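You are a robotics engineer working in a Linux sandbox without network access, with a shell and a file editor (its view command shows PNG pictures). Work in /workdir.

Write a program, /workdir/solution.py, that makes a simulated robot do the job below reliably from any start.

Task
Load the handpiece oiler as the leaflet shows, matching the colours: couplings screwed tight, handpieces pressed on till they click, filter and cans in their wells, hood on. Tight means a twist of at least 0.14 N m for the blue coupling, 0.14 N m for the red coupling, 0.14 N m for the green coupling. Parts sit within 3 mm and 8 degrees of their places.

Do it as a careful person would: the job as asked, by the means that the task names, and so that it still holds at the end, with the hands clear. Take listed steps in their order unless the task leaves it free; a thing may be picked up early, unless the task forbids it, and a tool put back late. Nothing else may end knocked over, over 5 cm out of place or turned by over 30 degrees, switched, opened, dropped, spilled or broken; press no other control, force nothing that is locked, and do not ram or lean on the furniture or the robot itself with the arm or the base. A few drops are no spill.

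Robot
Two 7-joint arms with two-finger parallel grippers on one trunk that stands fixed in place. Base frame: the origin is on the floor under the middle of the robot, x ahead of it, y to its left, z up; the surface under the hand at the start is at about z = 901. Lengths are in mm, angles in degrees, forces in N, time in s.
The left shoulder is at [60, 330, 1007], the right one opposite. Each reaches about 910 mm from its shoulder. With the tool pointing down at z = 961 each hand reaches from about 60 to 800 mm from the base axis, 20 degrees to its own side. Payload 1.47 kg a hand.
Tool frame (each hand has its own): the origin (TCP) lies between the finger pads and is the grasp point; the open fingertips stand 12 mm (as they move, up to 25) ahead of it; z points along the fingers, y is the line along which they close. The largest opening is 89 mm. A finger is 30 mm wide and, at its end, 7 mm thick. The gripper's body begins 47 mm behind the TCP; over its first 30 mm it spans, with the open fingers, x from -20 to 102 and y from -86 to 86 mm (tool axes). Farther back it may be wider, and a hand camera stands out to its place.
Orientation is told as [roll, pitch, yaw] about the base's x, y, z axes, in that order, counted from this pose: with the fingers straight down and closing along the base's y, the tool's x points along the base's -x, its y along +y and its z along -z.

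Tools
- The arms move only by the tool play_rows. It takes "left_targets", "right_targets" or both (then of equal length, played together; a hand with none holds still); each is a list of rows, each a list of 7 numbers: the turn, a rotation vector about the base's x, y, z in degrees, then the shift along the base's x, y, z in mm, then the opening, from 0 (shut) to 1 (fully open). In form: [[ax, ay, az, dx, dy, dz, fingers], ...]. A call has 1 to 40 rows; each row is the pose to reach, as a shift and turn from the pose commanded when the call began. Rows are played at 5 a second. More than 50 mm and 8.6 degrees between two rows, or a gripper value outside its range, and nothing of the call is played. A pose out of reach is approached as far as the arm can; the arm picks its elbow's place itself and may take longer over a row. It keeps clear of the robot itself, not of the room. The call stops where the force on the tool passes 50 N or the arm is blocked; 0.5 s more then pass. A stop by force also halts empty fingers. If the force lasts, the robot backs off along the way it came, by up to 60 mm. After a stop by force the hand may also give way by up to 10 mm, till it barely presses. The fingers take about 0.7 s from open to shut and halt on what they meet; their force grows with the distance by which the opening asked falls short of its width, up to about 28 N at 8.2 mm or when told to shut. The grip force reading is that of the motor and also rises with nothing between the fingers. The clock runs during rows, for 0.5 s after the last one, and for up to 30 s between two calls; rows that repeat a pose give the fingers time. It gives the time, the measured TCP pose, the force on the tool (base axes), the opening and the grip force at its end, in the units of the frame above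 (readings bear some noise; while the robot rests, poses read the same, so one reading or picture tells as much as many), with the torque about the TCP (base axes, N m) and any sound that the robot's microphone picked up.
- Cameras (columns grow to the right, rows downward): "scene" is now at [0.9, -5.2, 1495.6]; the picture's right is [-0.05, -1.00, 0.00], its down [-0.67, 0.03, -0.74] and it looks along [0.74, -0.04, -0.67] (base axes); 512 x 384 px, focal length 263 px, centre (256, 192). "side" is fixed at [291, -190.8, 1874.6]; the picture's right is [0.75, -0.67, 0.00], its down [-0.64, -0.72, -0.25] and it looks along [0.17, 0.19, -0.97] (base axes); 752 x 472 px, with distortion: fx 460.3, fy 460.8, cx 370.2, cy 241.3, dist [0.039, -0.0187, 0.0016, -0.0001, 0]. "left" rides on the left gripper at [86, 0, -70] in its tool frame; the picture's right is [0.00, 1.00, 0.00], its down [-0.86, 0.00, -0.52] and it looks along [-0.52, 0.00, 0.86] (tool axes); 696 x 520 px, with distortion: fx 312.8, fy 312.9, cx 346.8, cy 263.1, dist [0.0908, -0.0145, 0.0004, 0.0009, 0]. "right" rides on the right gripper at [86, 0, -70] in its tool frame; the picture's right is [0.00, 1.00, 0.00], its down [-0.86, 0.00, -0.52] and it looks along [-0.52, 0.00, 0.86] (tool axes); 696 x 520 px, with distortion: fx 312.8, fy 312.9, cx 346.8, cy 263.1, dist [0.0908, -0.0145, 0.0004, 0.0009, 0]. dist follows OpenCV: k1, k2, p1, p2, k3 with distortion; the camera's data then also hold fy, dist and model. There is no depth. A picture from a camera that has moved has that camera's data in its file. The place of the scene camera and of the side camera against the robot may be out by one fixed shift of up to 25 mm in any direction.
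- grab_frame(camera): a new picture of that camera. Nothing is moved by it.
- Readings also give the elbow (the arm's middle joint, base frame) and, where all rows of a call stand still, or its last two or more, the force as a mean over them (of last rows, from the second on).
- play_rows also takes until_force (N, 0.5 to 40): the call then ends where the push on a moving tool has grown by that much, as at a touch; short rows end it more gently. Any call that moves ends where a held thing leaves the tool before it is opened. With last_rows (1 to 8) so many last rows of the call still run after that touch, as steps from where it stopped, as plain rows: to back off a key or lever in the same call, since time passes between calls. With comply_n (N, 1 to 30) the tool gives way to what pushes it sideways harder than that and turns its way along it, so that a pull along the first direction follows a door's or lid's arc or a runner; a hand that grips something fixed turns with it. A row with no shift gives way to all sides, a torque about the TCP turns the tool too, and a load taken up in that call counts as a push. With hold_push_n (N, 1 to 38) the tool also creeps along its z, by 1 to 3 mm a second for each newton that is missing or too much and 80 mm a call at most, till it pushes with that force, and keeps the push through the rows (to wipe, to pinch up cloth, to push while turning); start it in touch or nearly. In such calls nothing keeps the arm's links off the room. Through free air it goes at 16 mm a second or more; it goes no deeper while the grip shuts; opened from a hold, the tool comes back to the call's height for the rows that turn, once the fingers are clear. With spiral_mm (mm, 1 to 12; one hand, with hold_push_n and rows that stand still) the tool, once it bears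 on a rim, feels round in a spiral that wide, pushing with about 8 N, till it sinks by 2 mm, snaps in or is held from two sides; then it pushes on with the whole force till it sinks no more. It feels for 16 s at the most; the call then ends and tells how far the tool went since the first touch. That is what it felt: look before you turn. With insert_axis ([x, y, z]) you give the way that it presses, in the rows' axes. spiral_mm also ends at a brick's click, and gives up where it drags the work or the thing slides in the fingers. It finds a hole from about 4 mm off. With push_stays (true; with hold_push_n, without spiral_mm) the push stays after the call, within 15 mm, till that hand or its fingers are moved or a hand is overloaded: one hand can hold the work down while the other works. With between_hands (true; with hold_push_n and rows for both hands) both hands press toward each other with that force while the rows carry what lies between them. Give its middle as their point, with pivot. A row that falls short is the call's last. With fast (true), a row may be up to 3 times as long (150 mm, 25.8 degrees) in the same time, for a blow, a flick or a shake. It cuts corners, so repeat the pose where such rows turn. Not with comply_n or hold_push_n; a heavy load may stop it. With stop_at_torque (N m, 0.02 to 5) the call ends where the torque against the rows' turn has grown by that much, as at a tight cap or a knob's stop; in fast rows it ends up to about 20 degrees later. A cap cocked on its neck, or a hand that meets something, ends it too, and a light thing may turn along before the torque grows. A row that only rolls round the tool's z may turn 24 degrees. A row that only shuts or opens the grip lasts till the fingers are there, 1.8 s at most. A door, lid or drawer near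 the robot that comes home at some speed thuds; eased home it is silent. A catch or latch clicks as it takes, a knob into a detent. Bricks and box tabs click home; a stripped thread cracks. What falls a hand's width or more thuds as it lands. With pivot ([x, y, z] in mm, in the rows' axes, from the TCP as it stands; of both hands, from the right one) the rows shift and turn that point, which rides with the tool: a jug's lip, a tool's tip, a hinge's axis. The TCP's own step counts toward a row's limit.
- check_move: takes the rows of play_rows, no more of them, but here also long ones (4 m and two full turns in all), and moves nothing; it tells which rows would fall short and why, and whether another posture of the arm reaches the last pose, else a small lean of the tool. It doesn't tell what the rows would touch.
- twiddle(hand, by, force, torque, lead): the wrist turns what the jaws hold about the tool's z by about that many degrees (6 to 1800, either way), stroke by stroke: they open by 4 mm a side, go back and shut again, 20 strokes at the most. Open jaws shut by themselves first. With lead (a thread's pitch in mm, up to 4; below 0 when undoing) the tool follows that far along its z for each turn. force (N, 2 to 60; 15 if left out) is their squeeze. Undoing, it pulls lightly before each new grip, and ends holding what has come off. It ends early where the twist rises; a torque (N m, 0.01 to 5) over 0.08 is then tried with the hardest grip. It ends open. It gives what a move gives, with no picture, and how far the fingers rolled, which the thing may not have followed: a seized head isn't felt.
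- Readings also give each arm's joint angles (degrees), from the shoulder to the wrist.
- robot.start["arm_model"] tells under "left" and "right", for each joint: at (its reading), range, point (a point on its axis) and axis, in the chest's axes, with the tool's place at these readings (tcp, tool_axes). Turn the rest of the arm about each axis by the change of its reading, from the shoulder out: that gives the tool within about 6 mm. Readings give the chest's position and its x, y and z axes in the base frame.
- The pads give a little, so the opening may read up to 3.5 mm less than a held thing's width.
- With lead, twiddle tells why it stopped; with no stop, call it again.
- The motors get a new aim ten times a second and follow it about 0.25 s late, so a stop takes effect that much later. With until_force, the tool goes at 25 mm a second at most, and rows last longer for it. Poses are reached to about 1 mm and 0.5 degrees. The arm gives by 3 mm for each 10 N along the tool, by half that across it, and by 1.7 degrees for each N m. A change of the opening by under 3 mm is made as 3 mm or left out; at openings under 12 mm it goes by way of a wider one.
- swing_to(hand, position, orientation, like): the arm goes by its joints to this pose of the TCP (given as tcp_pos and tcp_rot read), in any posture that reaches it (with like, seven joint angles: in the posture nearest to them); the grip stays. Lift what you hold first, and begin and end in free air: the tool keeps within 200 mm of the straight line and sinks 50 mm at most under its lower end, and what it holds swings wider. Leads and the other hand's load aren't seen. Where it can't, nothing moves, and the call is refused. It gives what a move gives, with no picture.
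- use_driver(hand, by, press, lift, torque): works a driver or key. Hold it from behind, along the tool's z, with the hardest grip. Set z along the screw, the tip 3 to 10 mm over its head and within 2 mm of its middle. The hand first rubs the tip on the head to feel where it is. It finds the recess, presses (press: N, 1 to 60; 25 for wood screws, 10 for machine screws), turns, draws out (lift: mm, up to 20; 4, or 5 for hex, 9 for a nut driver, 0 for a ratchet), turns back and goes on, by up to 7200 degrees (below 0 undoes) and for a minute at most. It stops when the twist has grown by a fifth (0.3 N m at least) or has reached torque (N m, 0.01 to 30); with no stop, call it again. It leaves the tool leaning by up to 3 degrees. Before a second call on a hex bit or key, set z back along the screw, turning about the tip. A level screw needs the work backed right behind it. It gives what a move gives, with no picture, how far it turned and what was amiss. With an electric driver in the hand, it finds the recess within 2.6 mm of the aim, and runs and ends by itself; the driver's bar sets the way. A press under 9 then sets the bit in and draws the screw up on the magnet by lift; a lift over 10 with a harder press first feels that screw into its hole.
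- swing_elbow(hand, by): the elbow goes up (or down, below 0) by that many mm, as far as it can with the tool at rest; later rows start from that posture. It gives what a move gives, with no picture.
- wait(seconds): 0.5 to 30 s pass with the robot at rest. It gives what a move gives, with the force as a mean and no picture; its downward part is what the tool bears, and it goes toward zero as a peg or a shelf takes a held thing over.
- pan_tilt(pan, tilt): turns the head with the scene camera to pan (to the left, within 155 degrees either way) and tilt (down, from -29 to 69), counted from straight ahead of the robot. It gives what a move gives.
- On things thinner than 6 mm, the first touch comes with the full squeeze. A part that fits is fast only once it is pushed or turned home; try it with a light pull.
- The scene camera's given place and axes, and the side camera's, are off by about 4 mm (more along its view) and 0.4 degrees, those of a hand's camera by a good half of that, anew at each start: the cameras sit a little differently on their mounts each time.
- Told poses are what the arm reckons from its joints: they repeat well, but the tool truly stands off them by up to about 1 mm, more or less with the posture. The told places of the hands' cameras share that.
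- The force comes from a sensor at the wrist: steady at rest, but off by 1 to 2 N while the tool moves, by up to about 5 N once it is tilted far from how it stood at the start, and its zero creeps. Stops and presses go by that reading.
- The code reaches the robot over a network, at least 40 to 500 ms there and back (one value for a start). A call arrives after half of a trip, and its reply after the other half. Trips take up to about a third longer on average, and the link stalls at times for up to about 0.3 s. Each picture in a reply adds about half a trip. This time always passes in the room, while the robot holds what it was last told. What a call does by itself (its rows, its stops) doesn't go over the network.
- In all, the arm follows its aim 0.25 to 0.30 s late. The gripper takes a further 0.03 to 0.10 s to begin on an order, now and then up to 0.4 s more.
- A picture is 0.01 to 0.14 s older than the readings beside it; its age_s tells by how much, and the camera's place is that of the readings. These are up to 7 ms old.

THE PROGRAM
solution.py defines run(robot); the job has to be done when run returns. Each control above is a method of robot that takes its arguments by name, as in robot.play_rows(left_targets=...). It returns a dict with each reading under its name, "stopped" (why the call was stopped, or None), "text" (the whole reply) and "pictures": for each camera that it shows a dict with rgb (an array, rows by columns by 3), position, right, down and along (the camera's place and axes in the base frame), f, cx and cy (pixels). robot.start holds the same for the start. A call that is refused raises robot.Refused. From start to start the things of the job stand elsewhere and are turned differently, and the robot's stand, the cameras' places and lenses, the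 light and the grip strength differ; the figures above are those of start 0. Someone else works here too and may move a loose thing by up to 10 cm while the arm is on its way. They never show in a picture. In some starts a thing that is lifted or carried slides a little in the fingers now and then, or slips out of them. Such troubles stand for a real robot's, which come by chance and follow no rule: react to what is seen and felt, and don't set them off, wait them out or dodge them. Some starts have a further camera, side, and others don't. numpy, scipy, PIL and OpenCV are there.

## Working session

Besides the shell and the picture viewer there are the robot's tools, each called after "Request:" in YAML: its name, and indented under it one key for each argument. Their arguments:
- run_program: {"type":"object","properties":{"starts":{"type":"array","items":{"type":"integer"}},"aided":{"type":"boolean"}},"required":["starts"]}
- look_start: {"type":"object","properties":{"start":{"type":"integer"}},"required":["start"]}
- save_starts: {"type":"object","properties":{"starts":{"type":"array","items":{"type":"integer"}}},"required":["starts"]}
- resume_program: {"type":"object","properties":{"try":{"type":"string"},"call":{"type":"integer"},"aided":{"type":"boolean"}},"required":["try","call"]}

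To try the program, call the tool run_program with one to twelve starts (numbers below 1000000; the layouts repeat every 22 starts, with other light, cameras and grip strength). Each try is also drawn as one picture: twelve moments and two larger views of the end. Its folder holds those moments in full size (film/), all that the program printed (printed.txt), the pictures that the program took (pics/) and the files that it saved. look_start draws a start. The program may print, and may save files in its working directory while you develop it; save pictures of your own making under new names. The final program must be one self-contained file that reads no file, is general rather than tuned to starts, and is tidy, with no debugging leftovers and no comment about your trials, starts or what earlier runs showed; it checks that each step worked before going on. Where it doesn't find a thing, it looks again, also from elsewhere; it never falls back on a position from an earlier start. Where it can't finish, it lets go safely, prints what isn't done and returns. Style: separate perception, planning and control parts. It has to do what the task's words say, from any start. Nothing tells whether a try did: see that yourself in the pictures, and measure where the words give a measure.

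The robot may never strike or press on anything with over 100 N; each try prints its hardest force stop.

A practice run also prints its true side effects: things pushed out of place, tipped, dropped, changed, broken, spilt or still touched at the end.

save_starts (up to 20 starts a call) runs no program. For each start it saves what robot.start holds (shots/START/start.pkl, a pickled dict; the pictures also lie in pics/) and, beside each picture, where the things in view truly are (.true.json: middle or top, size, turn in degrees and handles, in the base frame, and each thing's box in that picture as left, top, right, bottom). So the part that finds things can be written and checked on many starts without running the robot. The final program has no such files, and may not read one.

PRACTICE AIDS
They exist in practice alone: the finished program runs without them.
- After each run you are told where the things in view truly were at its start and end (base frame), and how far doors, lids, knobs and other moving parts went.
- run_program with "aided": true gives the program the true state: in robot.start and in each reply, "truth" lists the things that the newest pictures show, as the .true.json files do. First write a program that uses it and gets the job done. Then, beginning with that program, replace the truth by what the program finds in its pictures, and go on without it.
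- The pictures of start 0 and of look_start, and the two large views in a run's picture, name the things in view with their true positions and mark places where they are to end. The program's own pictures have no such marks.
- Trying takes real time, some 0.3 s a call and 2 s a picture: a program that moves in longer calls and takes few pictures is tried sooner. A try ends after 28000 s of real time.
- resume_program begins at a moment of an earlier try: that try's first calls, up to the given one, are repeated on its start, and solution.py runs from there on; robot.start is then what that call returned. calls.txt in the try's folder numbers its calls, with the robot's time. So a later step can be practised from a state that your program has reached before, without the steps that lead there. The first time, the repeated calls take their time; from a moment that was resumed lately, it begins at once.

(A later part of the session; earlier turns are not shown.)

View /workdir/tmp/m.png

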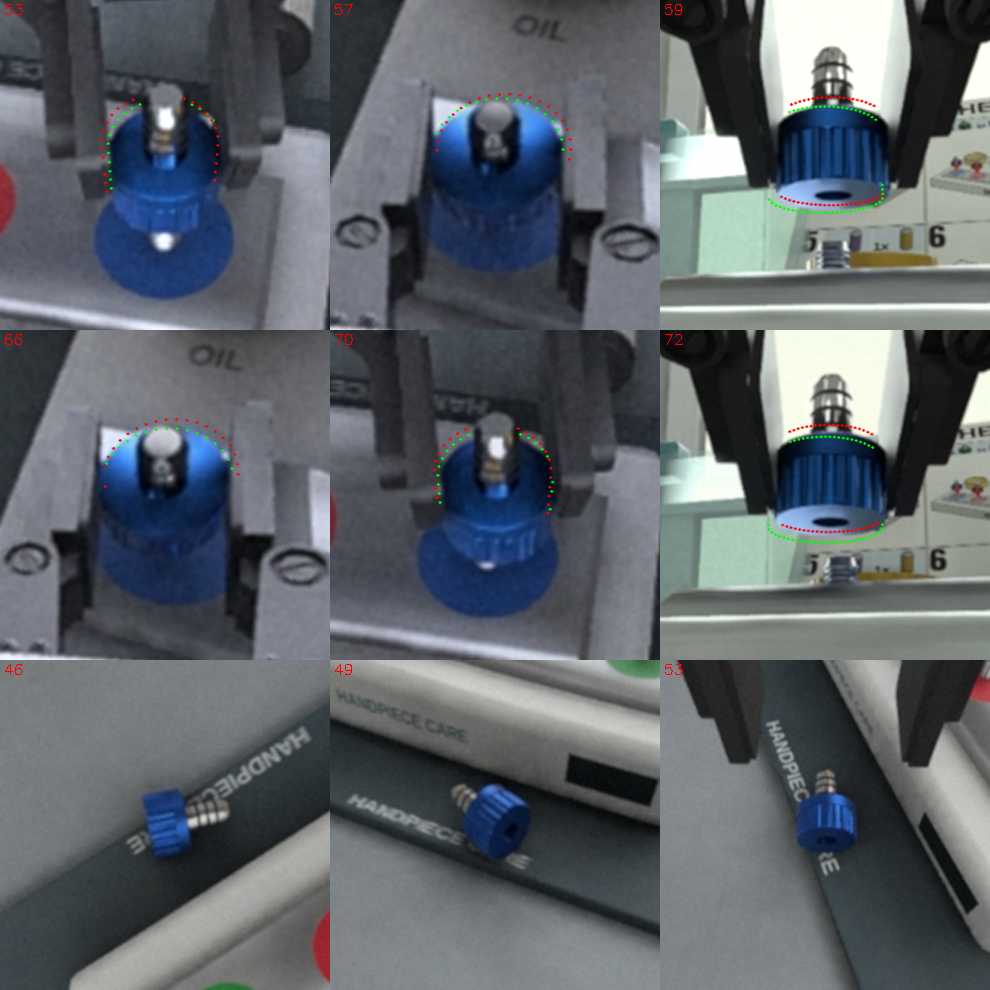

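```bash
cd /workdir && wc -l src/*.py && cat src/s_job.py
```

```text
   144 src/a_geom.py
   212 src/b_shapes.py
   191 src/c_view.py
    43 src/d_calib.py
   327 src/e_find.py
   240 src/f_room.py
   115 src/p_kin.py
   441 src/q_plan.py
   196 src/r_control.py
   377 src/s_job.py
  2286 total
TIGHT_TORQUE = 0.2  # N m; 0.14 is asked for, the rest allows for the sensor's error
TOUCH_FORCE, BUMP_FORCE, PRESS_FORCE = 4.0, 8.0, 43.0
MOST_TROUBLES = 30
SURVEY_POSES = ((400, 330, 45), (400, 70, 45), (540, 70, 35), (520, 150, 62), (540, 330, 40))  # ahead, outward, lean


class Job:
    """The whole job, step by step."""

    def __init__(self, robot):
        self.link = Link(robot)
        self.hands = {side: Hand(self.link, side) for side in ("left", "right")}
        self.room = self.planner = None
        self.alarms = []  # places from which parts seemed to have gone
        self.variety = Variety()

    # ---- Getting about

    def other(self, hand):
        return next(h for h in self.hands.values() if h is not hand)

    def way_to(self, hand, joints):
        if not self.room:
            return [joints]
        things = self.room.things(hand.load) + [self.other(hand).as_thing()]
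        keep_up = hand.load_in_tool.z if hand.load and hand.load.kind == "hood" else None
        return route(hand.arm, hand.joints, joints, hand.clouds(), things, keep_up)

    def go(self, hand, pose, joints=None, opening=None):
        """Takes a hand to a pose, round whatever stands in the way."""
        joints = hand.arm.solve(pose.p, pose.R)[0][0] if joints is None else joints
        opening = hand.opening if opening is None else opening
        hand.set_opening(min(opening, hand.opening))
        if norm(pose.p - hand.aim.p) > 2 or pose.angle_to(hand.aim) > 2:
            way = self.way_to(hand, joints)
            if way is None:
                raise NoWay(f"the {hand.side} hand has no free way")
            for stopover in way[:-1]:
                hand.swing(hand.arm.pose(stopover), stopover)
            hand.swing(pose, joints)
        hand.set_opening(opening)

    def park(self, hand):
        try:
            self.go(hand, hand.home)
        except NoWay:
            hand.draw_back(hand.aim.p[2] + 60, until_force=BUMP_FORCE)
            self.go(hand, hand.home)

    def working_hand(self, side):
        """This hand, with the other one out of its way."""
        self.park(self.other(self.hands[side]))
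        return self.hands[side]

    def nearest_hand(self, point):
        return self.working_hand("left" if point[1] > 0 else "right")

    @contextmanager
    def hovering(self, hold):
        """Brings a hand before a hold, and afterwards back there unless it has taken a part."""
        hand = self.working_hand(hold.side)
        self.go(hand, hold.back, hold.back_joints, hold.opening)
        try:
            yield hand
        finally:
            if not hand.load:
                hand.set_opening(hold.opening)
                hand.draw_back(hold.back.p[2])

    # ---- Looking

    def overview(self):
        """Views of the whole workplace from above."""
        views = []
        for side in self.hands:
            hand, own = self.working_hand(side), []
            for ahead, outward, lean in SURVEY_POSES:
                place = self.variety.stir([ahead, outward * hand.outward, 1170], (120, 200, 0))
                self.go(hand, Pose(place, tool_down(0, lean)), opening=WIDEST_GAP)
                own.append(hand.look())
            if not self.room:
                hand.calibrate(own)
            views += own
        return views

    def survey(self):
        """Finds the oiler and the loose parts, wherever they are by now."""
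        room, views = self.room, self.overview()
        oiler = find_oiler(room.sights(views, room.oiler) if room else [Sight(view, []) for view in views], SURFACE_Z)
        if not (oiler or room):
            raise Trouble("the oiler isn't in sight")
        if not room:
            self.room = Room(views, *oiler)
            self.planner = Planner(self.room, {side: hand.arm for side, hand in self.hands.items()}, self.variety)
        elif oiler:
            room.move_oiler(oiler[0])
        self.room.review(views)
        for point in self.room.hiding_places(views):
            if self.room.lost():
                with self.room.searching():
                    closer = self.look_at(self.nearest_hand(point), [point, point + 110 * UP], (5, 50), count=3)
                self.room.update(self.room.lost(), closer)
        for part in self.room.parts:
            part.done = part.done and (part.lost or self.room.at_seat(part))
        if not room:
            self.room.add_pegs()

    def look_at(self, hand, points, slopes, subject=None, count=2):
        """Close views of some points from different sides."""
        views = []
        for _ in range(count):
            things = self.room.things() + [self.other(hand).as_thing()]
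            eyes = [view.camera.p for view in views]
            for pose, joints in viewpoints(hand.arm, hand.joints, hand.mount, np.array(points), slopes, eyes, things,
                                           subject, self.variety):
                with suppress(NoWay):
                    self.go(hand, pose, joints, WIDEST_GAP)
                    views.append(hand.look())
                    break
        return views

    def anchor(self, views, also=()):
        """Corrects these views' cameras by the oiler, so that what they show is measured against it."""
        if not sum(anchor(sight, self.room.oiler) for sight in self.room.sights(views, self.room.oiler, also)):
            raise Trouble("the oiler isn't where it was")

    def check_others(self, views, part):
        """Makes sure that the parts round this one have not been moved. Each raises the alarm once at one place."""
        for other in self.room.moved(views):
            if other is not part and not any(norm(other.centre - place) < 10 for place in self.alarms):
                self.alarms.append(other.centre)
                raise Trouble(f"the {other.name} isn't where it was")

    def locate(self, part):
        """Measures a resting part's pose from close by."""
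        if part.lost:
            self.room.mistaken.clear()
            raise Trouble(f"the {part.name} is nowhere in sight")
        seated = self.room.near_seat(part)
        upright_band = isinstance(part.key, Band) and part.pose.z[2] > 0.8
        slopes = (42, 65) if seated else (35, 60) if upright_band else (20, 52)
        hand = self.nearest_hand(part.centre)
        if part.kind == "handpiece":
            head = part.pose.at(part.solids[-1].middle)
            views = (self.look_at(hand, [part.centre, head], slopes, part) + self.look_at(hand, [head], (10, 35), part))
        else:
            views = self.look_at(hand, [part.centre, part.pose.at(part.marks[-1].middle)], slopes, part)
        if seated:
            self.anchor(views)
        self.room.update([part], views)
        if part.lost:
            self.room.mistaken.append((part, part.centre))
            raise Trouble(f"the {part.name} isn't where it was")
        self.check_others(views, part)

    def locate_load(self, hand):
        """Measures how a hand holds its part, with its own camera and the other hand's."""
        part, arm = hand.load, [hand.as_thing()]
        slopes = (15, 75) if part.kind == "coupling" else (40, 75)
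        views, own = self.look_at(self.other(hand), part.pose.at([8 * UP, part.key.middle]), slopes, part), hand.look()
        if self.room.oiler.distance(part.pose.p) < 60:
            for sight in self.room.sights(views, self.room.oiler, arm) + self.room.sights([own], self.room.oiler):
                anchor(sight, self.room.oiler)
        tool = own.camera @ hand.mount.inv()
        part.pose = part.pose.shifted(-tool.local(part.pose.at(part.height / 2 * UP))[1] * tool.y)
        pose, sureness = find_held(self.room.sights(views, part, arm) + self.room.sights([own], part), part, tool)
        if sureness < SURE:
            raise Trouble(f"the {part.name} can't be made out between the fingers")
        part.pose, hand.load_in_tool = pose, hand.pose.inv() @ pose

    def corrected(self, hand, pose):
        """A pose at the oiler as this hand has to aim for it, by where its own camera sees the oiler from here."""
        view = hand.look()
        told = view.camera
        self.anchor([view])
        return Pose((told @ view.camera.inv()).at(pose.p), pose.R)

    # ---- Moving parts

    @staticmethod
    def approach(hand, pose, part):
        """Brings the open fingers round a part; they may touch down a little early."""
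        free_force = hand.force
        hand.move(pose, 4, until_force=TOUCH_FORCE)
        hand.ease_off(free_force)
        if norm(hand.pose.p - pose.p) > 4.5:
            raise Trouble(f"the fingers met something on their way to the {part.name}")

    def take(self, part, hold):
        with self.hovering(hold) as hand:
            views = [hand.look()]
            shift = self.room.shift_of(part, views)
            if shift is None:
                raise Trouble(f"the {part.name} isn't where it was")
            self.check_others(views, part)
            part.pose = part.pose.shifted(shift)
            self.approach(hand, hold.pose.shifted(shift), part)
            hand.grip(part, hold.width)
        if not hand.move(hand.aim.shifted(hold.lifted.p - hold.pose.p), 6):
            raise Trouble(f"the {part.name} doesn't come free")
        return hand

    def line_up(self, hand, goal):
        """Brings the held part to a pose in free air, by what the cameras see."""
        part = hand.load
        for _ in range(4):
            self.locate_load(hand)
            R = goal.R if part.kind in ("handpiece", "hood") else turn_onto(part.pose.z, goal.z) @ part.pose.R
            tilt = part.pose.angle_to(Pose(R=R))
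            tool = (Pose(goal.p, R) @ hand.load_in_tool.inv()).shifted(hand.aim.p - hand.pose.p)
            if tilt > 5 and not self.planner.can_set_down(hand.side, part, tool):
                raise Trouble(f"the {part.name} has slid too far in the fingers")
            small = norm(goal.p - part.pose.p) < 8 and tilt < 5
            if not hand.move(tool, 4, until_force=BUMP_FORCE):
                raise Trouble(f"the {part.name} met something")
            if small:
                return
        raise Trouble(f"the {part.name} doesn't keep still in the fingers")

    def set_down(self, hand, hold, goal, entry):
        """Lowers the held part to a pose, through a guide of this depth, and lets go of it."""
        part = hand.load
        self.go(hand, hold.lifted, hold.lifted_joints)
        hover = entry + 12

        def short_of_goal():
            return entry and part.pose.p[2] - goal.p[2] > min(entry / 2, 4)

        try:
            hand.move(hold.pose.shifted(hover * UP), 5, until_force=TOUCH_FORCE)
            for _ in range(3):
                if goal.z[2] > 0.9:
                    self.line_up(hand, goal.shifted(hover * UP))
                above, free_force = hand.aim, hand.force
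                hand.move(above.shifted(-(hover + 3) * UP), 1.2, until_force=TOUCH_FORCE)
                if short_of_goal():
                    hand.feel_for_hole(3, 8)
                hand.ease_off(free_force)
                if not short_of_goal():
                    break
                hand.move(above, 5)
            else:
                raise Trouble(f"the {part.name} doesn't go into its place")
            hand.let_go(hold.opening)
            if entry:
                part.pose = part.pose.shifted(level(goal.p - part.pose.p))
        finally:
            self.park(self.other(hand))
            hand.move(hand.aim.shifted((hold.lifted if hand.load else hold.back).p - hold.pose.p))

    def advance(self, part):
        """Moves a part to its seat, or does what has to come before that."""
        self.locate(part)
        if self.room.at_seat(part):
            return
        move = self.planner.next_move(part)
        if move and move.part is not part:
            self.locate(move.part)
            move = self.planner.move_away([move.part], part.centre)
        if not move:
            raise Trouble(f"there is no way to get hold of the {part.name}")
        goal = move.goal
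        hand = self.take(move.part, move.take)
        self.set_down(hand, move.leave, goal, part.entry - part.rest if move.to_seat else 0)

    # ---- Fastening

    def screw_tight(self, coupling):
        hold, stroke = self.planner.screwing_hold(coupling)
        if not hold:
            raise Trouble(f"there is no room to turn the {coupling.name}")
        with self.hovering(hold) as hand:
            start = self.corrected(hand, hold.pose)
            for _ in range(2400 // stroke):
                if not hand.move(start, 5, until_force=BUMP_FORCE):
                    raise Trouble(f"the fingers met something at the {coupling.name}")
                if hand.screw(stroke, TIGHT_TORQUE):
                    return
                hand.roll(turn_of(hold.pose.R @ hand.aim.R.T) @ hand.aim.z)
        raise Trouble(f"the {coupling.name} doesn't get tight")

    def press_home(self, handpiece):
        hold = self.planner.pressing_hold(handpiece)
        if not hold:
            raise Trouble(f"there is no room to press on the {handpiece.name}")
        with self.hovering(hold) as hand:
            crown = self.corrected(hand, hold.pose)
            if hand.move(crown.shifted(6 * unit(hold.pose.p - hold.back.p)), 2, until_force=TOUCH_FORCE):
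                raise Trouble(f"the fingers missed the {handpiece.name}")
            hand.press(PRESS_FORCE)
        if not self.link.clicked:
            raise Trouble(f"the {handpiece.name} didn't click")

    def swivel(self, handpiece):
        """Turns a handpiece that is still loose on its coupling until its head points the right way."""
        for _ in range(7):
            self.locate(handpiece)
            twist = self.room.twist_of(handpiece)
            if not self.room.at_seat(handpiece):
                break
            if abs(twist) < 4.5:
                return
            move = self.planner.swivelling_move(handpiece, -np.clip(twist - np.sign(twist), -45, 45))
            if not move:
                break
            with self.hovering(move.take) as hand:
                self.approach(hand, self.corrected(hand, move.take.pose), handpiece)
                hand.set_opening(0)
                hand.move(move.leave.pose.shifted(hand.aim.p - move.take.pose.p))
                handpiece.pose = move.goal
        raise Trouble(f"the {handpiece.name} can't be turned the right way")

    # ---- The whole job

    def load(self, part):
        """Brings a part to its seat, fastens it there and checks it."""
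        for _ in range(6):
            if not self.room.at_seat(part):
                self.advance(part)
        if not self.room.at_seat(part):
            raise Trouble(f"the {part.name} doesn't get to its place")
        if part.kind == "coupling":
            self.screw_tight(part)
        if part.kind == "handpiece" and not self.link.clicked:
            self.swivel(part)
            self.press_home(part)
        self.locate(part)
        if not self.room.is_home(part):
            raise Trouble(f"the {part.name} doesn't sit right")
        part.done = True

    def free_hands(self):
        """Sets down what the hands hold."""
        for hand in self.hands.values():
            part = hand.load
            if part:
                hold = self.planner.put_aside(hand.side, part, hand.pose)
                if hold:
                    with suppress(NoWay):
                        self.go(hand, hold.lifted, hold.lifted_joints)
                hand.move(hand.aim.shifted((self.room.table.pose.p[2] - hand.aim.p[2]) * UP), 2, until_force=TOUCH_FORCE)
                hand.let_go(min(hand.gap + 20, WIDEST_GAP))
                hand.draw_back(hand.aim.p[2] + 60)

    def rest(self):
        self.free_hands()
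        for side in ("left", "right", "left"):
            with suppress(NoWay):
                self.park(self.hands[side])

    def left_to_do(self):
        return [part for part in (self.room.parts if self.room else make_parts(1)) if part.lost or not part.done]

    def do(self):
        """Loads part after part. After a trouble it frees the hands, looks how things stand and goes on from there."""
        for _ in range(MOST_TROUBLES):
            try:
                self.rest()
                self.survey()
                for part in self.left_to_do():
                    self.load(part)
                    self.variety.amount = 0.0
                return
            except (Trouble, ValueError, cv2.error) as trouble:
                print(f"Trouble: {trouble}.")
                self.variety.amount = min(self.variety.amount + 0.1, 0.4)


def run(robot):
    job = Job(robot)
    try:
        job.do()
    finally:
        with suppress(Trouble):
            job.rest()
        undone = ", ".join(part.name for part in job.left_to_do())
        print(f"Not loaded: {undone}." if undone else "The oiler is loaded.")
```

```bash
cd /workdir && cat src/f_room.py
```

```text
SURFACE_Z = 901.0
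SURE, PLAIN = 0.38, 0.6  # how well a part's model has to match the pictures: at the least, and to be beyond doubt


def seen_values(view, image, points):
    """A picture's values at points of the room; NaN where it doesn't show them."""
    pixels = view.project(points)
    return np.where(sample(view.open, pixels) > 0.99, sample(image, pixels), np.nan)


def middle_of(values):
    """Along the first axis: the median of the values that are not NaN, or 0."""
    return np.ma.filled(np.ma.median(np.ma.masked_invalid(values), 0), 0.0)


def find_board(views, oiler):
    """The blue-grey board under the oiler, from where its tint ends on each side."""
    reds = [np.log(view.rgb[..., 0] + 5) - 0.9 * np.log(view.grey + 5) for view in views]

    def edge(outward, nearest, farthest, half_length):
        reach = np.arange(nearest, farthest, 0.5)
        grid = reach[:, None] * outward + np.linspace(-1, 1, 80)[:, None, None] * half_length * np.cross(UP, outward)
        rises = []
        for view, red in zip(views, reds):
            from_outside = oiler.local(view.camera.p) @ outward > reach
            points = oiler.at(grid - np.outer(from_outside, BOARD_THICKNESS * UP))
            rises.append(ndimage.gaussian_filter1d(seen_values(view, red, points), 2, order=1))
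        return reach[middle_of(np.vstack(rises)).argmax()] + 1.5

    low = (-edge(-X, 105, 160, 220), -edge(-Y, 250, 330, 100), -BOARD_THICKNESS)
    high = (edge(X, 105, 140, 220), edge(Y, 250, 330, 100), 0)
    return Thing("board", [Box("clear", low, high)], oiler, margin=0)


def leaflet_end(views, foot, rough):
    """The leaflet's right end, a margin past the level lines of its print; the rough one may take in what lies by it."""
    y, z = np.mgrid[rough - 30:rough + 150:2, 24:72:2]
    strip = foot.at(np.dstack([np.full(y.shape, 8), y, z]))
    light = np.log(middle_of([seen_values(view, view.grey, strip) for view in views]) + 5)
    steps = np.abs(light[:, 2:] - light[:, :-2])
    lined = ndimage.binary_opening(ndimage.binary_dilation((steps > 0.07) & (steps < 1), np.ones((1, 2))), np.ones((26, 1)))
    return max(y[lined.any(1), 0].min() - 24, rough) if lined.any() else rough


def find_surroundings(views, board):
    """Rough hulls of what stands round the board: the printed leaflet behind it and the heaps of teal cloth."""
    top = board.solids[0]
    x, y = np.mgrid[-400:300:6, -700:700:6]
    grid = np.dstack([x, y, np.full(x.shape, top.low[2])])

    def on_table(image_of):
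        return middle_of([seen_values(view, image_of(view), board.pose.at(grid)) for view in views])

    def print_lines(view):
        return cv2.dilate(cv2.morphologyEx(np.log(view.grey + 5), cv2.MORPH_BLACKHAT, np.ones((5, 5))), np.ones((11, 11)))

    def patches(mask, least):
        labels, count = ndimage.label(ndimage.binary_opening(ndimage.binary_closing(mask, iterations=2), iterations=2))
        return [cells for cells in (grid[labels == k + 1] for k in range(count)) if len(cells) >= least]

    things = []
    for cells in patches((on_table(lambda view: view.share("cloth")) > 0.5) & (top.distance(grid) > 8), 300):
        low, high = cells.min(0), cells.max(0)
        inset = np.minimum(45, (high - low) / 3)
        hulls = [Box("clear", low, high + 45 * UP), Box("clear", low + inset, high - inset + 120 * UP)]
        things.append(Thing("cloth", hulls, board.pose, margin=-5))
    for cells in patches((on_table(print_lines) > 0.09) & (x > top.high[0] + 12) & (np.abs(y) < top.high[1] + 20), 100):
        cells = cells[cells[:, 0] < np.percentile(cells[:, 0], 2) + 50]
        ys = np.unique(cells[:, 1])
        slope, front, _, _ = theilslopes([cells[cells[:, 1] == y, 0].min() for y in ys], ys)
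        foot = board.pose @ Pose([front - 8, 0, top.low[2]], turn(-azimuth([1, slope]) * UP) @ turn(LEAFLET_LEAN * Y))
        right = leaflet_end(views, foot, ys[0]) - 4
        hull = Box("clear", (0, right, 0), (250, max(ys[-1], right + LEAFLET_WIDTH) + 4, 295))
        things.append(Thing("leaflet", [hull], foot))
    return things


class Room:
    """What is known of the workplace."""

    def __init__(self, views, oiler_pose, scale):
        self.scale = scale
        self.oiler = Thing("oiler", [s.scaled(scale) for s in OILER_MARKS + OILER_BODY], oiler_pose, margin=0)
        self.board = find_board(views, oiler_pose)
        self.table = Thing("table", [Box("clear", (150, -2000, -500), (2000, 2000, 0))],
                           Pose((oiler_pose.p[2] - BOARD_THICKNESS) * UP), margin=0)
        trunk = Thing("trunk", [Box("clear", (-150, -130, 0), (100, 130, 1650))], Pose())
        self.fixed = [self.table, self.board, self.oiler, trunk] + find_surroundings(views, self.board)
        self.parts = make_parts(scale)
        self.mistaken = []  # parts with places where they seemed to be, but a closer look didn't show them

    def things(self, *without):
        return [t for t in self.fixed + self.parts if t.pose is not None and t not in without]

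    def seat_of(self, part):
        return self.oiler.pose @ part.seat

    def at_seat(self, part):
        """Whether the part stands in or on what guides it to its seat."""
        return not part.lost and self.near_seat(part, 3)

    def near_seat(self, part, within=12):
        """Whether the part stood within so many mm of its seat when it was last seen."""
        if part.pose is None:
            return False
        off = part.pose.p - self.seat_of(part).p
        return norm(level(off)) < within and abs(off[2]) < part.rest + within and angle_between(part.pose.z, UP) < within + 5

    def may_rest_at(self, part, points, surface_z):
        """Where to look for a part: near its known place, or, if it is lost, wherever there is room."""
        if not part.lost:
            return part.distance(points) < 25
        ruled_out = ([t.distance(points) < -8 for t in self.fixed if t.name in ("oiler", "leaflet")]
                     + [self.board.distance(points * [1, 1, 0] + (surface_z + 4) * UP) < -3]
                     + [np.linalg.norm(points - place, axis=1) < 25 for which, place in self.mistaken if which is part])
        return ~np.any(ruled_out, 0) & (points[:, 0] > 120) & (np.linalg.norm(points[:, :2], axis=1) < 1100)

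    def twist_of(self, part):
        """By how much a part is turned from how it belongs; 0 for a round one."""
        period = {"handpiece": 360, "hood": 180}.get(part.kind)
        return wrap(azimuth(part.pose.x) - azimuth(self.oiler.pose.x), period) if period else 0.0

    def is_home(self, part):
        return self.at_seat(part) and part.pose.p[2] - self.seat_of(part).p[2] < 2.5 and abs(self.twist_of(part)) < 8

    def hiding_places(self, views):
        """Places to look at that cover the table, first those of which these views show the least."""
        cells = self.board.pose.at([[x, y, 15] for x in range(-375, 226, 25) for y in range(-500, 501, 25)])
        cells = cells[np.min([t.distance(cells) for t in self.things()], 0) > 5]
        seen = sum(sight.sees(cells)[1] for sight in self.sights(views))
        doubt = 1 / ((0.2 + seen) * (30 + self.board.distance(cells))) ** 2
        apart = np.linalg.norm(cells - cells[:, None], axis=2)
        while doubt.any():
            best = ((apart < 70) @ doubt).argmax()
            doubt[apart[best] < 180] = 0
            yield cells[best]

    def sights(self, views, subject=None, also=()):
        """The views, each with how far it sees past the things other than the subject."""
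        things = [t for t in self.things(subject) if not getattr(t, "lost", False)]
        return [Sight(view, things + list(also), getattr(subject, "colour", None)) for view in views]

    def move_oiler(self, pose):
        for part in self.parts:
            if self.at_seat(part):
                part.pose = pose @ self.oiler.pose.inv() @ part.pose
        self.oiler.pose = pose

    def add_pegs(self):
        """The pegs on which the handpieces stand stay behind when those are taken."""
        peg = [Round("clear", -PEG_BASE, 0, 12).scaled(self.scale), Round("clear", 0, 18, 5).scaled(self.scale)]
        self.fixed += [Thing("peg", peg, Pose(part.pose.p), margin=0) for part in self.parts
                       if part.kind == "handpiece" and part.pose is not None and part.pose.z[2] > 0.9]

    def lost(self):
        return [part for part in self.parts if part.lost]

    def review(self, views):
        """Brings the parts' poses up to date as far as these views show them."""
        for part in self.loose():
            if part.kind != "hood":
                part.pose = self.find(part, views, PLAIN) or part.pose
        for _ in range(2):
            for part in self.moved(views):
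                part.lost = True
            self.update(self.lost(), views)

    @contextmanager
    def searching(self):
        """Keeps the hands higher than a part that hasn't been found may stand."""
        self.fixed.append(replace(self.table, pose=self.table.pose.shifted(max(p.height for p in self.parts) * UP)))
        try:
            yield
        finally:
            self.fixed.pop()

    def update(self, parts, views):
        """Looks for these parts: first for those that show plainly, which then can't be taken for others."""
        missing = sorted(parts, key=lambda part: -part.height)
        for least in (PLAIN, PLAIN, SURE)[len(missing) == 1:]:
            for part in list(missing):
                pose = self.find(part, views, least)
                if pose:
                    part.pose, part.lost = pose, False
                    missing.remove(part)
        for part in missing:
            part.lost = True

    def find(self, part, views, least):
        """Looks for a resting part in these views; gives its pose, or None if it doesn't show as surely as that."""
        sights = self.sights(views, part)
        if self.near_seat(part):
            pose, sureness = find_seated(sights, part, Pose(self.seat_of(part).p, turn_onto(part.pose.z, UP) @ part.pose.R))
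            if sureness > 0.7 * least:
                return pose
        for levels in (self._surfaces(part), self.table.pose.p[2] + np.array([25, 48, 68])):
            pose, sureness = find_part(sights, part, levels, partial(self.may_rest_at, part))
            if sureness > least and (part.kind != "hood" or self._hood_can_be(sights, replace(part, pose=pose))):
                pose = self._settled(sights, part, pose)
                return spin_handpiece(sights, part, pose) if part.kind == "handpiece" else pose
        return None

    def _hood_can_be(self, sights, hood):
        """The hood is known by its knob alone. A lost one has to show twice, and there has to be room for its body."""
        body = hood.pose.at(hood.solids[1].skin())
        return (sum(bool(shows([sight], hood)) for sight in sights) >= 2 * hood.lost
                and min(t.distance(body).min() for t in self.fixed if t.name in ("oiler", "leaflet")) > -15)

    def _surfaces(self, part):
        table, board = self.table.pose.p[2], self.board.pose.p[2]
        return [table, board] + [board + PEG_BASE * self.scale] * (part.kind == "handpiece")

    def loose(self):
        return [part for part in self.parts if not part.lost and not self.at_seat(part)]

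    def moved(self, views):
        """The parts that these views show to have left their places."""
        return [part for part in self.parts if not part.lost and shows(self.sights(views, part), part) is False]

    def shift_of(self, part, views):
        """The small, level shift by which these views correct a part's pose; None if it has left its place."""
        sights = self.sights(views, part)
        if shows(sights, part) is None:
            return np.zeros(3)
        pose, sureness = refine_part(sights, part, part.pose, (9, 4, 3), settled=True)
        shift = level(pose.at(part.key.middle) - part.pose.at(part.key.middle))
        return shift if sureness > SURE and norm(shift) < 6 and pose.angle_to(part.pose) < 12 else None

    def _settled(self, sights, part, pose):
        """Sets a fitted pose flat on the table or the board, if it nearly is so."""
        flat = min((UP, -UP, unit(level(pose.z))), key=lambda axis: angle_between(axis, pose.z))
        if angle_between(flat, pose.z) < 7:
            pose = pose.turned(turn_of(turn_onto(pose.z, flat)), pose.at(part.key.middle))
        surfaces = self._surfaces(part)[::2 if part.kind == "handpiece" and pose.z[2] > 0.9 else 1]
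        drop = min((lowest_point(part, pose) - z for z in surfaces), key=abs)
        if abs(drop) < 2.5:
            pose = refine_part(sights, part, pose.shifted(-drop * UP), (4, 3), settled=True)[0]
        return pose
```

```bash
cd /workdir && cat src/e_find.py
```

```text
def visible_outline(sight, pose, solid, own, scale=1.0):
    """The part of a solid's outline that a view shows: points in the thing's frame, their pixels and normals."""
    points, normals = outline(sight.view, pose, solid.scaled(scale))
    pixels, seen = sight.sees(pose.at(points), solid)
    points, eye = points / scale, pose.local(sight.view.camera.p) / scale
    seen &= ~hidden(points, eye, screens(solid, own), 0.6 if solid.colour in HUES else -0.3)
    return points[seen], pixels[seen], normals[seen]


def fit_outlines(sights, solids, place, spreads, reaches, own=()):
    """Moves a model until the outlines of its solids lie on the edges in all views.

    place(change) gives pose and scale, spreads tell how large each change may be expected, and own are the model's
    solids that may hide one another. Gives pose, scale and the share of the visible outline that fits.
    """
    spreads = np.array(spreads, float)
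    change, fitting = np.zeros(len(spreads)), 0.0
    for reach in reaches:
        pose, scale = place(change)
        matches, visible = [], 0
        for sight, solid in itertools.product(sights, solids):
            points, pixels, normals = visible_outline(sight, pose, solid, own, scale)
            if len(points):
                offsets, found = find_edges(sight.view, pixels, normals, solid.colour, reach)
                visible += len(points)
                matches.append((sight.view, points[found], normals[found], (pixels + offsets[:, None] * normals)[found]))
        if not matches:
            break

        def misfit(c):
            at, size = place(c)
            return np.concatenate([((v.project(at.at(size * p)) - edge) * n).sum(1) for v, p, n, edge in matches])

        def cost(c):
            off = misfit(c) / (0.2 * reach)
            return np.append(0.5 * np.sign(off) * np.sqrt(np.log1p(off ** 2)), c / spreads)

        change = least_squares(cost, change, x_scale=spreads, max_nfev=12).x
        fitting = (np.abs(misfit(change)) < 1.3).sum() / max(visible, 12)
    return *place(change), float(fitting)


def screens(solid, solids):
    """Those of a thing's solids that may hide some of this one."""
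    return [] if isinstance(solid, Band) else [s for s in solids if s is not solid]


def hidden(points, eye, solids, depth=0.0):
    """Which points lie behind one of the solids as seen from the eye, all in one frame."""
    if not solids:
        return np.zeros(points.shape[:-1], bool)
    along = np.array([2, 5, 9, 14, 20, 28, 38, 50, 65, 80, 95.0])
    way = points[..., None, :] + along[:, None] * unit(eye - points)[..., None, :]
    return np.any([(s.distance(way) < -depth).any(-1) for s in solids], 0)


def probes(solid, eyes, margins):
    """For each eye: 20 points that should show a solid's colour, and then 20 that lie a margin outside of it."""
    sights = unit(eyes - solid.middle)
    across = unit(np.cross(sights, UP + 1e-3 * X))[:, None]
    margins = margins[:, None, None]
    if isinstance(solid, Band):
        front = front_arcs(solid, eyes, np.linspace(-0.6, 0.6, 10)) + solid.middle
        half = (solid.high - solid.low) / 2 * UP
        beyond = half + margins * UP / np.maximum(np.hypot(sights[:, 0], sights[:, 1]), 0.3)[:, None, None]
        flanks = [solid.middle + a * half / 2 + b * (solid.radius + margins) * across for a in (-1, 1) for b in (-1, 1)]
        return np.concatenate([front - 0.4 * half, front + 0.4 * half, front[:, 1:9] - beyond, front[:, 1:9] + beyond,
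                               *flanks], 1)
    round_about = np.linspace(0, 2 * np.pi, 10, endpoint=False)[:, None]
    outward = np.cos(round_about) * across + np.sin(round_about) * np.cross(sights[:, None], across)
    corners = solid.corners(12) - solid.middle
    rim = corners[(outward @ corners.T).argmax(2)]
    rim, outward = (np.concatenate([a, (a + np.roll(a, 1, 1)) / 2], 1) for a in (rim, outward))
    return solid.middle + np.concatenate([0.75 * rim, rim + margins * outward], 1)


def agreement(sights, solids, places, axes, own=()):
    """For many poses: how well the solids are filled with their colours, and free of them just outside (0 to 1)."""
    scores = []
    for solid in solids:
        middles = places + axes @ solid.middle
        total, weight = np.zeros(len(places)), np.zeros(len(places))
        for sight in sights:
            view = sight.view
            pixels = view.project(middles)
            if not ((pixels > -30) & (pixels < view.size + 30)).all(1).any():
                continue
            eyes = np.einsum("nij,ni->nj", axes, view.camera.p - places)
            distances = np.linalg.norm(middles - view.camera.p, axis=1)
            points = probes(solid, eyes, 1.5 + 1.8 * distances / view.focal[0])
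            pixels, seen = sight.sees(places[:, None] + points @ axes.transpose(0, 2, 1), solid)
            seen[:, :20] &= ~hidden(points[:, :20], eyes[:, None], screens(solid, own))
            share = sample(view.share(solid.colour), pixels) * seen
            inside, outside = (share[:, k].sum(1) / np.maximum(seen[:, k].sum(1), 1) for k in (np.s_[:20], np.s_[20:]))
            shown = seen[:, :20].mean(1) * (1 - unit(eyes - solid.middle)[:, 2] ** 2 * isinstance(solid, Band))
            total += shown * (inside - outside)
            weight += shown
        scores.append(total / (weight + 0.1))
    return np.mean(scores, 0)


def blobs(sight, colour):
    """Middles and areas of the patches of a colour."""
    mask = ((sight.view.share(colour) > 0.5) & (sight.view.open > sight.alike)).astype(np.uint8)
    _, _, stats, middles = cv2.connectedComponentsWithStats(cv2.morphologyEx(mask, cv2.MORPH_OPEN, np.ones((2, 2))))
    keep = np.flatnonzero(stats[1:, cv2.CC_STAT_AREA] >= 8) + 1
    keep = keep[np.argsort(-stats[keep, cv2.CC_STAT_AREA])][:25]
    return middles[keep] - 0.5, stats[keep, cv2.CC_STAT_AREA]


def stacked(poses):
    return np.array([p.p for p in poses]), np.array([p.R for p in poses])


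def find_oiler(sights, surface_z):
    """The oiler's pose and scale, from its row of blue, red and green discs and its wells; or None."""
    poses = []
    for sight in sights:
        view = sight.view
        spots = {mark: blobs(sight, mark.colour)[0][:5] for mark in OILER_MARKS if mark.colour != "teal"}
        for first, second in itertools.combinations([mark for mark in spots if len(spots[mark])], 2):
            apart = first.middle - second.middle
            for a, b in itertools.product(*(view.on_level(spots[mark], surface_z + BOARD_THICKNESS + mark.middle[2])
                                            for mark in (first, second))):
                if abs(norm(a - b) / norm(apart) - 1) < 0.2:
                    R = turn((azimuth(a - b) - azimuth(apart)) * UP)
                    poses.append(Pose((a + b - R @ (first.middle + second.middle)) / 2, R))
    for index in np.argsort(-agreement(sights, OILER_MARKS, *stacked(poses)))[:3] if poses else ():
        pose, scale, fitting = fit_outlines(sights, OILER_MARKS,
                                            lambda c: (poses[index].turned(c[3] * UP).shifted(c[:3]), 1 + c[4]),
                                            (10, 10, 10, 5, 0.1), (12, 8, 4, 3))
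        if fitting > 0.4:
            return pose, scale
    return None


def anchor(sight, oiler):
    """Corrects a view's camera so that the oiler appears where it is known to be; False if it doesn't show there."""
    view, marks = sight.view, coloured(oiler)
    seen, _, fitting = fit_outlines([sight], marks,
                                    lambda c: (oiler.pose.turned(c[3:], view.camera.p).shifted(c[:3]), 1.0),
                                    (1, 1, 1, 0.3, 0.3, 0.3), (9, 4, 3), marks)
    if fitting > 0.3:
        view.camera = oiler.pose @ seen.inv() @ view.camera
    return fitting > 0.3


def lowest_point(part, pose):
    return min(pose.at(s.corners(24))[:, 2].min() for s in part.solids)


def resting_poses(part):
    """The ways in which a part can stand or lie on a surface at height 0."""
    lying = [axes_along(heading(a), UP) for a in range(0, 360, 20)]
    standing = [turn(a * UP) for a in range(-90, 90, 15)] if part.kind == "hood" else [np.eye(3)]
    if part.kind == "filter":
        standing.append(turn(180 * X))
    return [Pose(-lowest_point(part, Pose(R=R)) * UP, R) for R in standing + lying]


def spigot_evidence(sights, coupling, pose):
    """How much the pictures speak for a coupling's ringed spigot being where this pose has it."""
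    spigot, total = coupling.solids[1], 0.0
    for sight in sights:
        view = sight.view
        eye = pose.local(view.camera.p)
        lines = np.array([[spigot.radius * heading(azimuth(eye) + a) + z * UP
                           for z in np.linspace(spigot.low + 2, spigot.high - 1, 20)] for a in (-50, -25, 0, 25, 50)])
        pixels, seen = sight.sees(pose.at(lines))
        plain = seen & (sample(view.share(coupling.colour), pixels) < 0.3)
        light = np.log(sample(view.grey, pixels) + 20)
        ripple = np.abs(light[:, 2:-2] - (light[:, :-4] + light[:, 4:]) / 2)
        total += (np.minimum(ripple, 0.25) * plain[:, :-4] * plain[:, 4:]).mean()
    return total


def outline_contrast(sight, part, pose, solids):
    """How plainly edges run along these solids' outlines: their sum for each of some small shifts of the picture."""
    outlines = [visible_outline(sight, pose, solid, opaque(part))[1:] for solid in solids]
    pixels, normals = (np.vstack(column) for column in zip(*outlines))
    shifts = np.mgrid[-1.6:1.7:0.4, -1.6:1.7:0.4].reshape(2, -1).T
    if not len(pixels):
        return np.zeros(len(shifts))
    at, step = pixels + shifts[:, None], 0.7 * normals
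    across, along, outside = (np.linalg.norm(sample(sight.view.rgb, p + d) - sample(sight.view.rgb, p - d), axis=-1)
                              for p, d in ((at, step), (at, step[:, ::-1] * [1, -1]), (at + 2 * normals, step)))
    return np.sqrt(np.maximum(across - along - outside, 0)).sum(1)


def aim_handpiece(sights, part, pose):
    """A handpiece's ring hardly tells whether it stands or which way it lies; its barrel's outline does."""
    ring = pose.at(part.key.middle)
    near = sorted(sights, key=lambda sight: norm(sight.view.camera.p - ring))[:4]
    poses = [Pose(ring - R @ part.key.middle, R)
             for R in [np.eye(3)] + [axes_along(heading(a), UP) for a in range(0, 360, 4)]]
    return max(poses, key=lambda p: sum(outline_contrast(s, part, p, part.solids[2:4]).max() for s in near)
               * (1.0 if abs(p.z[2]) < 0.8 else 1.6))


def spin_handpiece(sights, part, pose):
    """The pose turned about the handpiece's axis so that its neck and head lie on their outlines."""
    barrels = np.array([outline_contrast(sight, part, pose, part.solids[2:5]) for sight in sights])

    def contrast(spin):
        heads = [outline_contrast(sight, part, pose.turned(spin * pose.z), part.solids[5:]) for sight in sights]
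        return (0.4 * barrels + heads).max(1).sum()

    spins = max(range(0, 360, 8), key=contrast) + np.arange(-15, 16)
    return pose.turned(spins[ndimage.gaussian_filter1d([contrast(spin) for spin in spins], 3.5).argmax()] * pose.z)


def refine_part(sights, part, pose, reaches=(6, 4, 3), settled=False):
    """Fits a resting part's pose to its outline; a settled one keeps its height and tilt. Also tells how sure it is."""
    centre = pose.at(part.key.middle)
    lying = abs(pose.z[2]) < 0.8
    tip_axis = unit(np.cross(pose.z, UP)) if lying else np.zeros(3)

    def place(c):
        return pose.turned(c[4] * tip_axis, centre).turned(c[3] * UP, centre).shifted(c[:3]), 1.0

    may_turn = 20 if (lying and part.kind != "handpiece") or part.kind == "hood" else 1e-3
    spreads = (5, 5, 1e-2, may_turn, 1e-3) if settled else (5, 5, 4, may_turn, 8)
    fitted, _, fitting = fit_outlines(sights, coloured(part), place, spreads, reaches, opaque(part))
    return fitted, (fitting + colour_match(sights, part, [fitted])[0]) / 2


def colour_match(sights, part, poses):
    return agreement(sights, coloured(part), *stacked(poses), opaque(part))


def find_part(sights, part, levels, allowed):
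    """The pose of a resting part and how sure it is (0 to 1); the pose is None if it isn't seen.

    levels are the heights of the surfaces on which it may rest, and allowed(points, level) tells where it may be.
    """
    ways = resting_poses(part)
    size = norm(np.ptp(np.vstack([s.corners() for s in part.marks]), axis=0))
    middles = np.unique(np.linspace(part.marks[0].middle, part.marks[-1].middle, 5), axis=0)
    marks = [(way.R, way.R @ middle, round(way.at(middle)[2])) for way in ways for middle in middles]
    spots = {}
    for sight in sights:
        view = sight.view
        middles, areas = blobs(sight, part.colour)
        for height, z in itertools.product({mark[2] for mark in marks} if len(areas) else (), levels):
            points = view.on_level(middles, z + height)
            filled = areas * (view.camera.local(points)[:, 2] / view.focal[0] / size) ** 2
            for point in points[(filled > 0.012) & (filled < 1.0) & allowed(points, z)]:
                spots.setdefault((height, *np.round(point / 6)), (point, view.camera.p - point))

    def bulge(axis, to_eye):
        """A band shows on the near side of its middle."""
        return 0.75 * part.key.radius * unit(to_eye - (to_eye @ axis) * axis) if isinstance(part.key, Band) else 0

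    tries = [Pose(point - bulge(R[:, 2], to_eye) - offset, R) for (height, *_), (point, to_eye) in spots.items()
             for R, offset, own_height in marks if own_height == height]
    if not tries:
        return None, 0.0
    best = []
    for index in np.argsort(-colour_match(sights, part, tries))[:80]:
        pose = tries[index]
        if len(best) < 6 and all(norm(pose.at(part.key.middle) - b.at(part.key.middle)) > 12
                                 or pose.z @ b.z < 0.85 for b in best):
            best.append(pose)
    pose, sureness = max((refine_part(sights, part, pose, (min(size / 4, 14), 5, 3)) for pose in best), key=lambda fit: fit[1])
    if abs(pose.z[2]) < 0.8 and part.kind == "coupling":
        turned_over = pose.turned(180 * pose.x, pose.at(part.key.middle))
        pose = max(pose, turned_over, key=lambda p: spigot_evidence(sights, part, p))
    elif abs(pose.z[2]) < 0.8 and part.kind == "handpiece":
        pose = aim_handpiece(sights, part, pose)
    return pose, sureness


def shows(sights, part):
    """Whether a part's colour shows where its pose has it; None if too little of that place is in sight."""
    shares = []
    for sight, solid in itertools.product(sights, part.marks):
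        view = sight.view
        eye = part.pose.local([view.camera.p])
        points = probes(solid, eye, np.zeros(1))[0, :20]
        pixels, seen = sight.sees(part.pose.at(points))
        seen &= ~hidden(points, eye, screens(solid, opaque(part)))
        end_on = isinstance(solid, Band) and abs(unit(eye - solid.middle)[0, 2]) > 0.88
        if seen.mean() > 0.6 and not end_on:
            shares.append(sample(cv2.dilate(view.share(part.colour), np.ones((5, 5))), pixels[seen]).mean())
    return bool(max(shares) > 0.22) if shares else None


def find_seated(sights, part, seat):
    """The pose of a part that sits in or over its seat, and how sure it is."""
    tries = [seat.shifted(rise * UP) for rise in np.arange(0, part.entry + 2, 2)]
    rough = tries[colour_match(sights, part, tries).argmax()]
    spreads = (1, 1, 3, 0.5, 0.5, 1 if part.kind == "hood" else 1e-3)
    pose, _, fitting = fit_outlines(sights, coloured(part), lambda c: (rough.turned(c[3:]).shifted(c[:3]), 1.0),
                                    spreads, (5, 4, 3), opaque(part))
    pose.p[2] = max(pose.p[2], seat.p[2])
    if part.kind == "handpiece":
        pose = spin_handpiece(sights, part, pose)
    return pose, (fitting + colour_match(sights, part, [pose])[0]) / 2


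def find_held(sights, part, tool):
    """The pose of a part between the fingers and how sure it is. It may have slid down; all else has to show plainly."""
    pivot = part.pose.at(part.pose.local(tool.at([0, 0, fingertip(part.width) - 10]))[2] * UP)
    ways = np.array([-part.pose.z, np.cross(tool.y, part.pose.z), tool.y])

    def slid(pose, c):
        return pose.turned(c[3] * tool.y, pivot).shifted(c[:3] @ ways)

    def grown(pose, by):
        """Grown about its mark: the size is left free, lest it be taken for a sign of the distance."""
        return pose.shifted(-by * pose.R @ part.key.middle), 1 + by

    def fit(swings, may_swing):
        slides = np.array(list(itertools.product(range(-6, 25, 3), range(-9, 10, 3), [0], swings)))
        tries = [slid(part.pose, c) for c in slides]
        unlikely = np.linalg.norm(slides * [1, 4, 0, 0.5], axis=1) / 200 + np.maximum(-slides[:, 0], 0) / 30
        rough = tries[(colour_match(sights, part, tries) - unlikely).argmax()]
        pose, size, fitting = fit_outlines(sights, coloured(part), lambda c: grown(slid(rough, c), c[4]),
                                           (2.5, 2, 0.7, may_swing, 0.1), (8, 4, 3), opaque(part))
        pose = grown(pose, 1 - size)[0]
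        return pose, (fitting + colour_match(sights, part, [pose])[0]) / 2

    straight, swung = fit([0], 0.3), fit(range(-36, 37, 6), 3)
    tilt_shows = len(coloured(part)) > 1 or swung[0].angle_to(part.pose) > 9
    return swung if tilt_shows and swung[1] > straight[1] + 0.07 else straight
```

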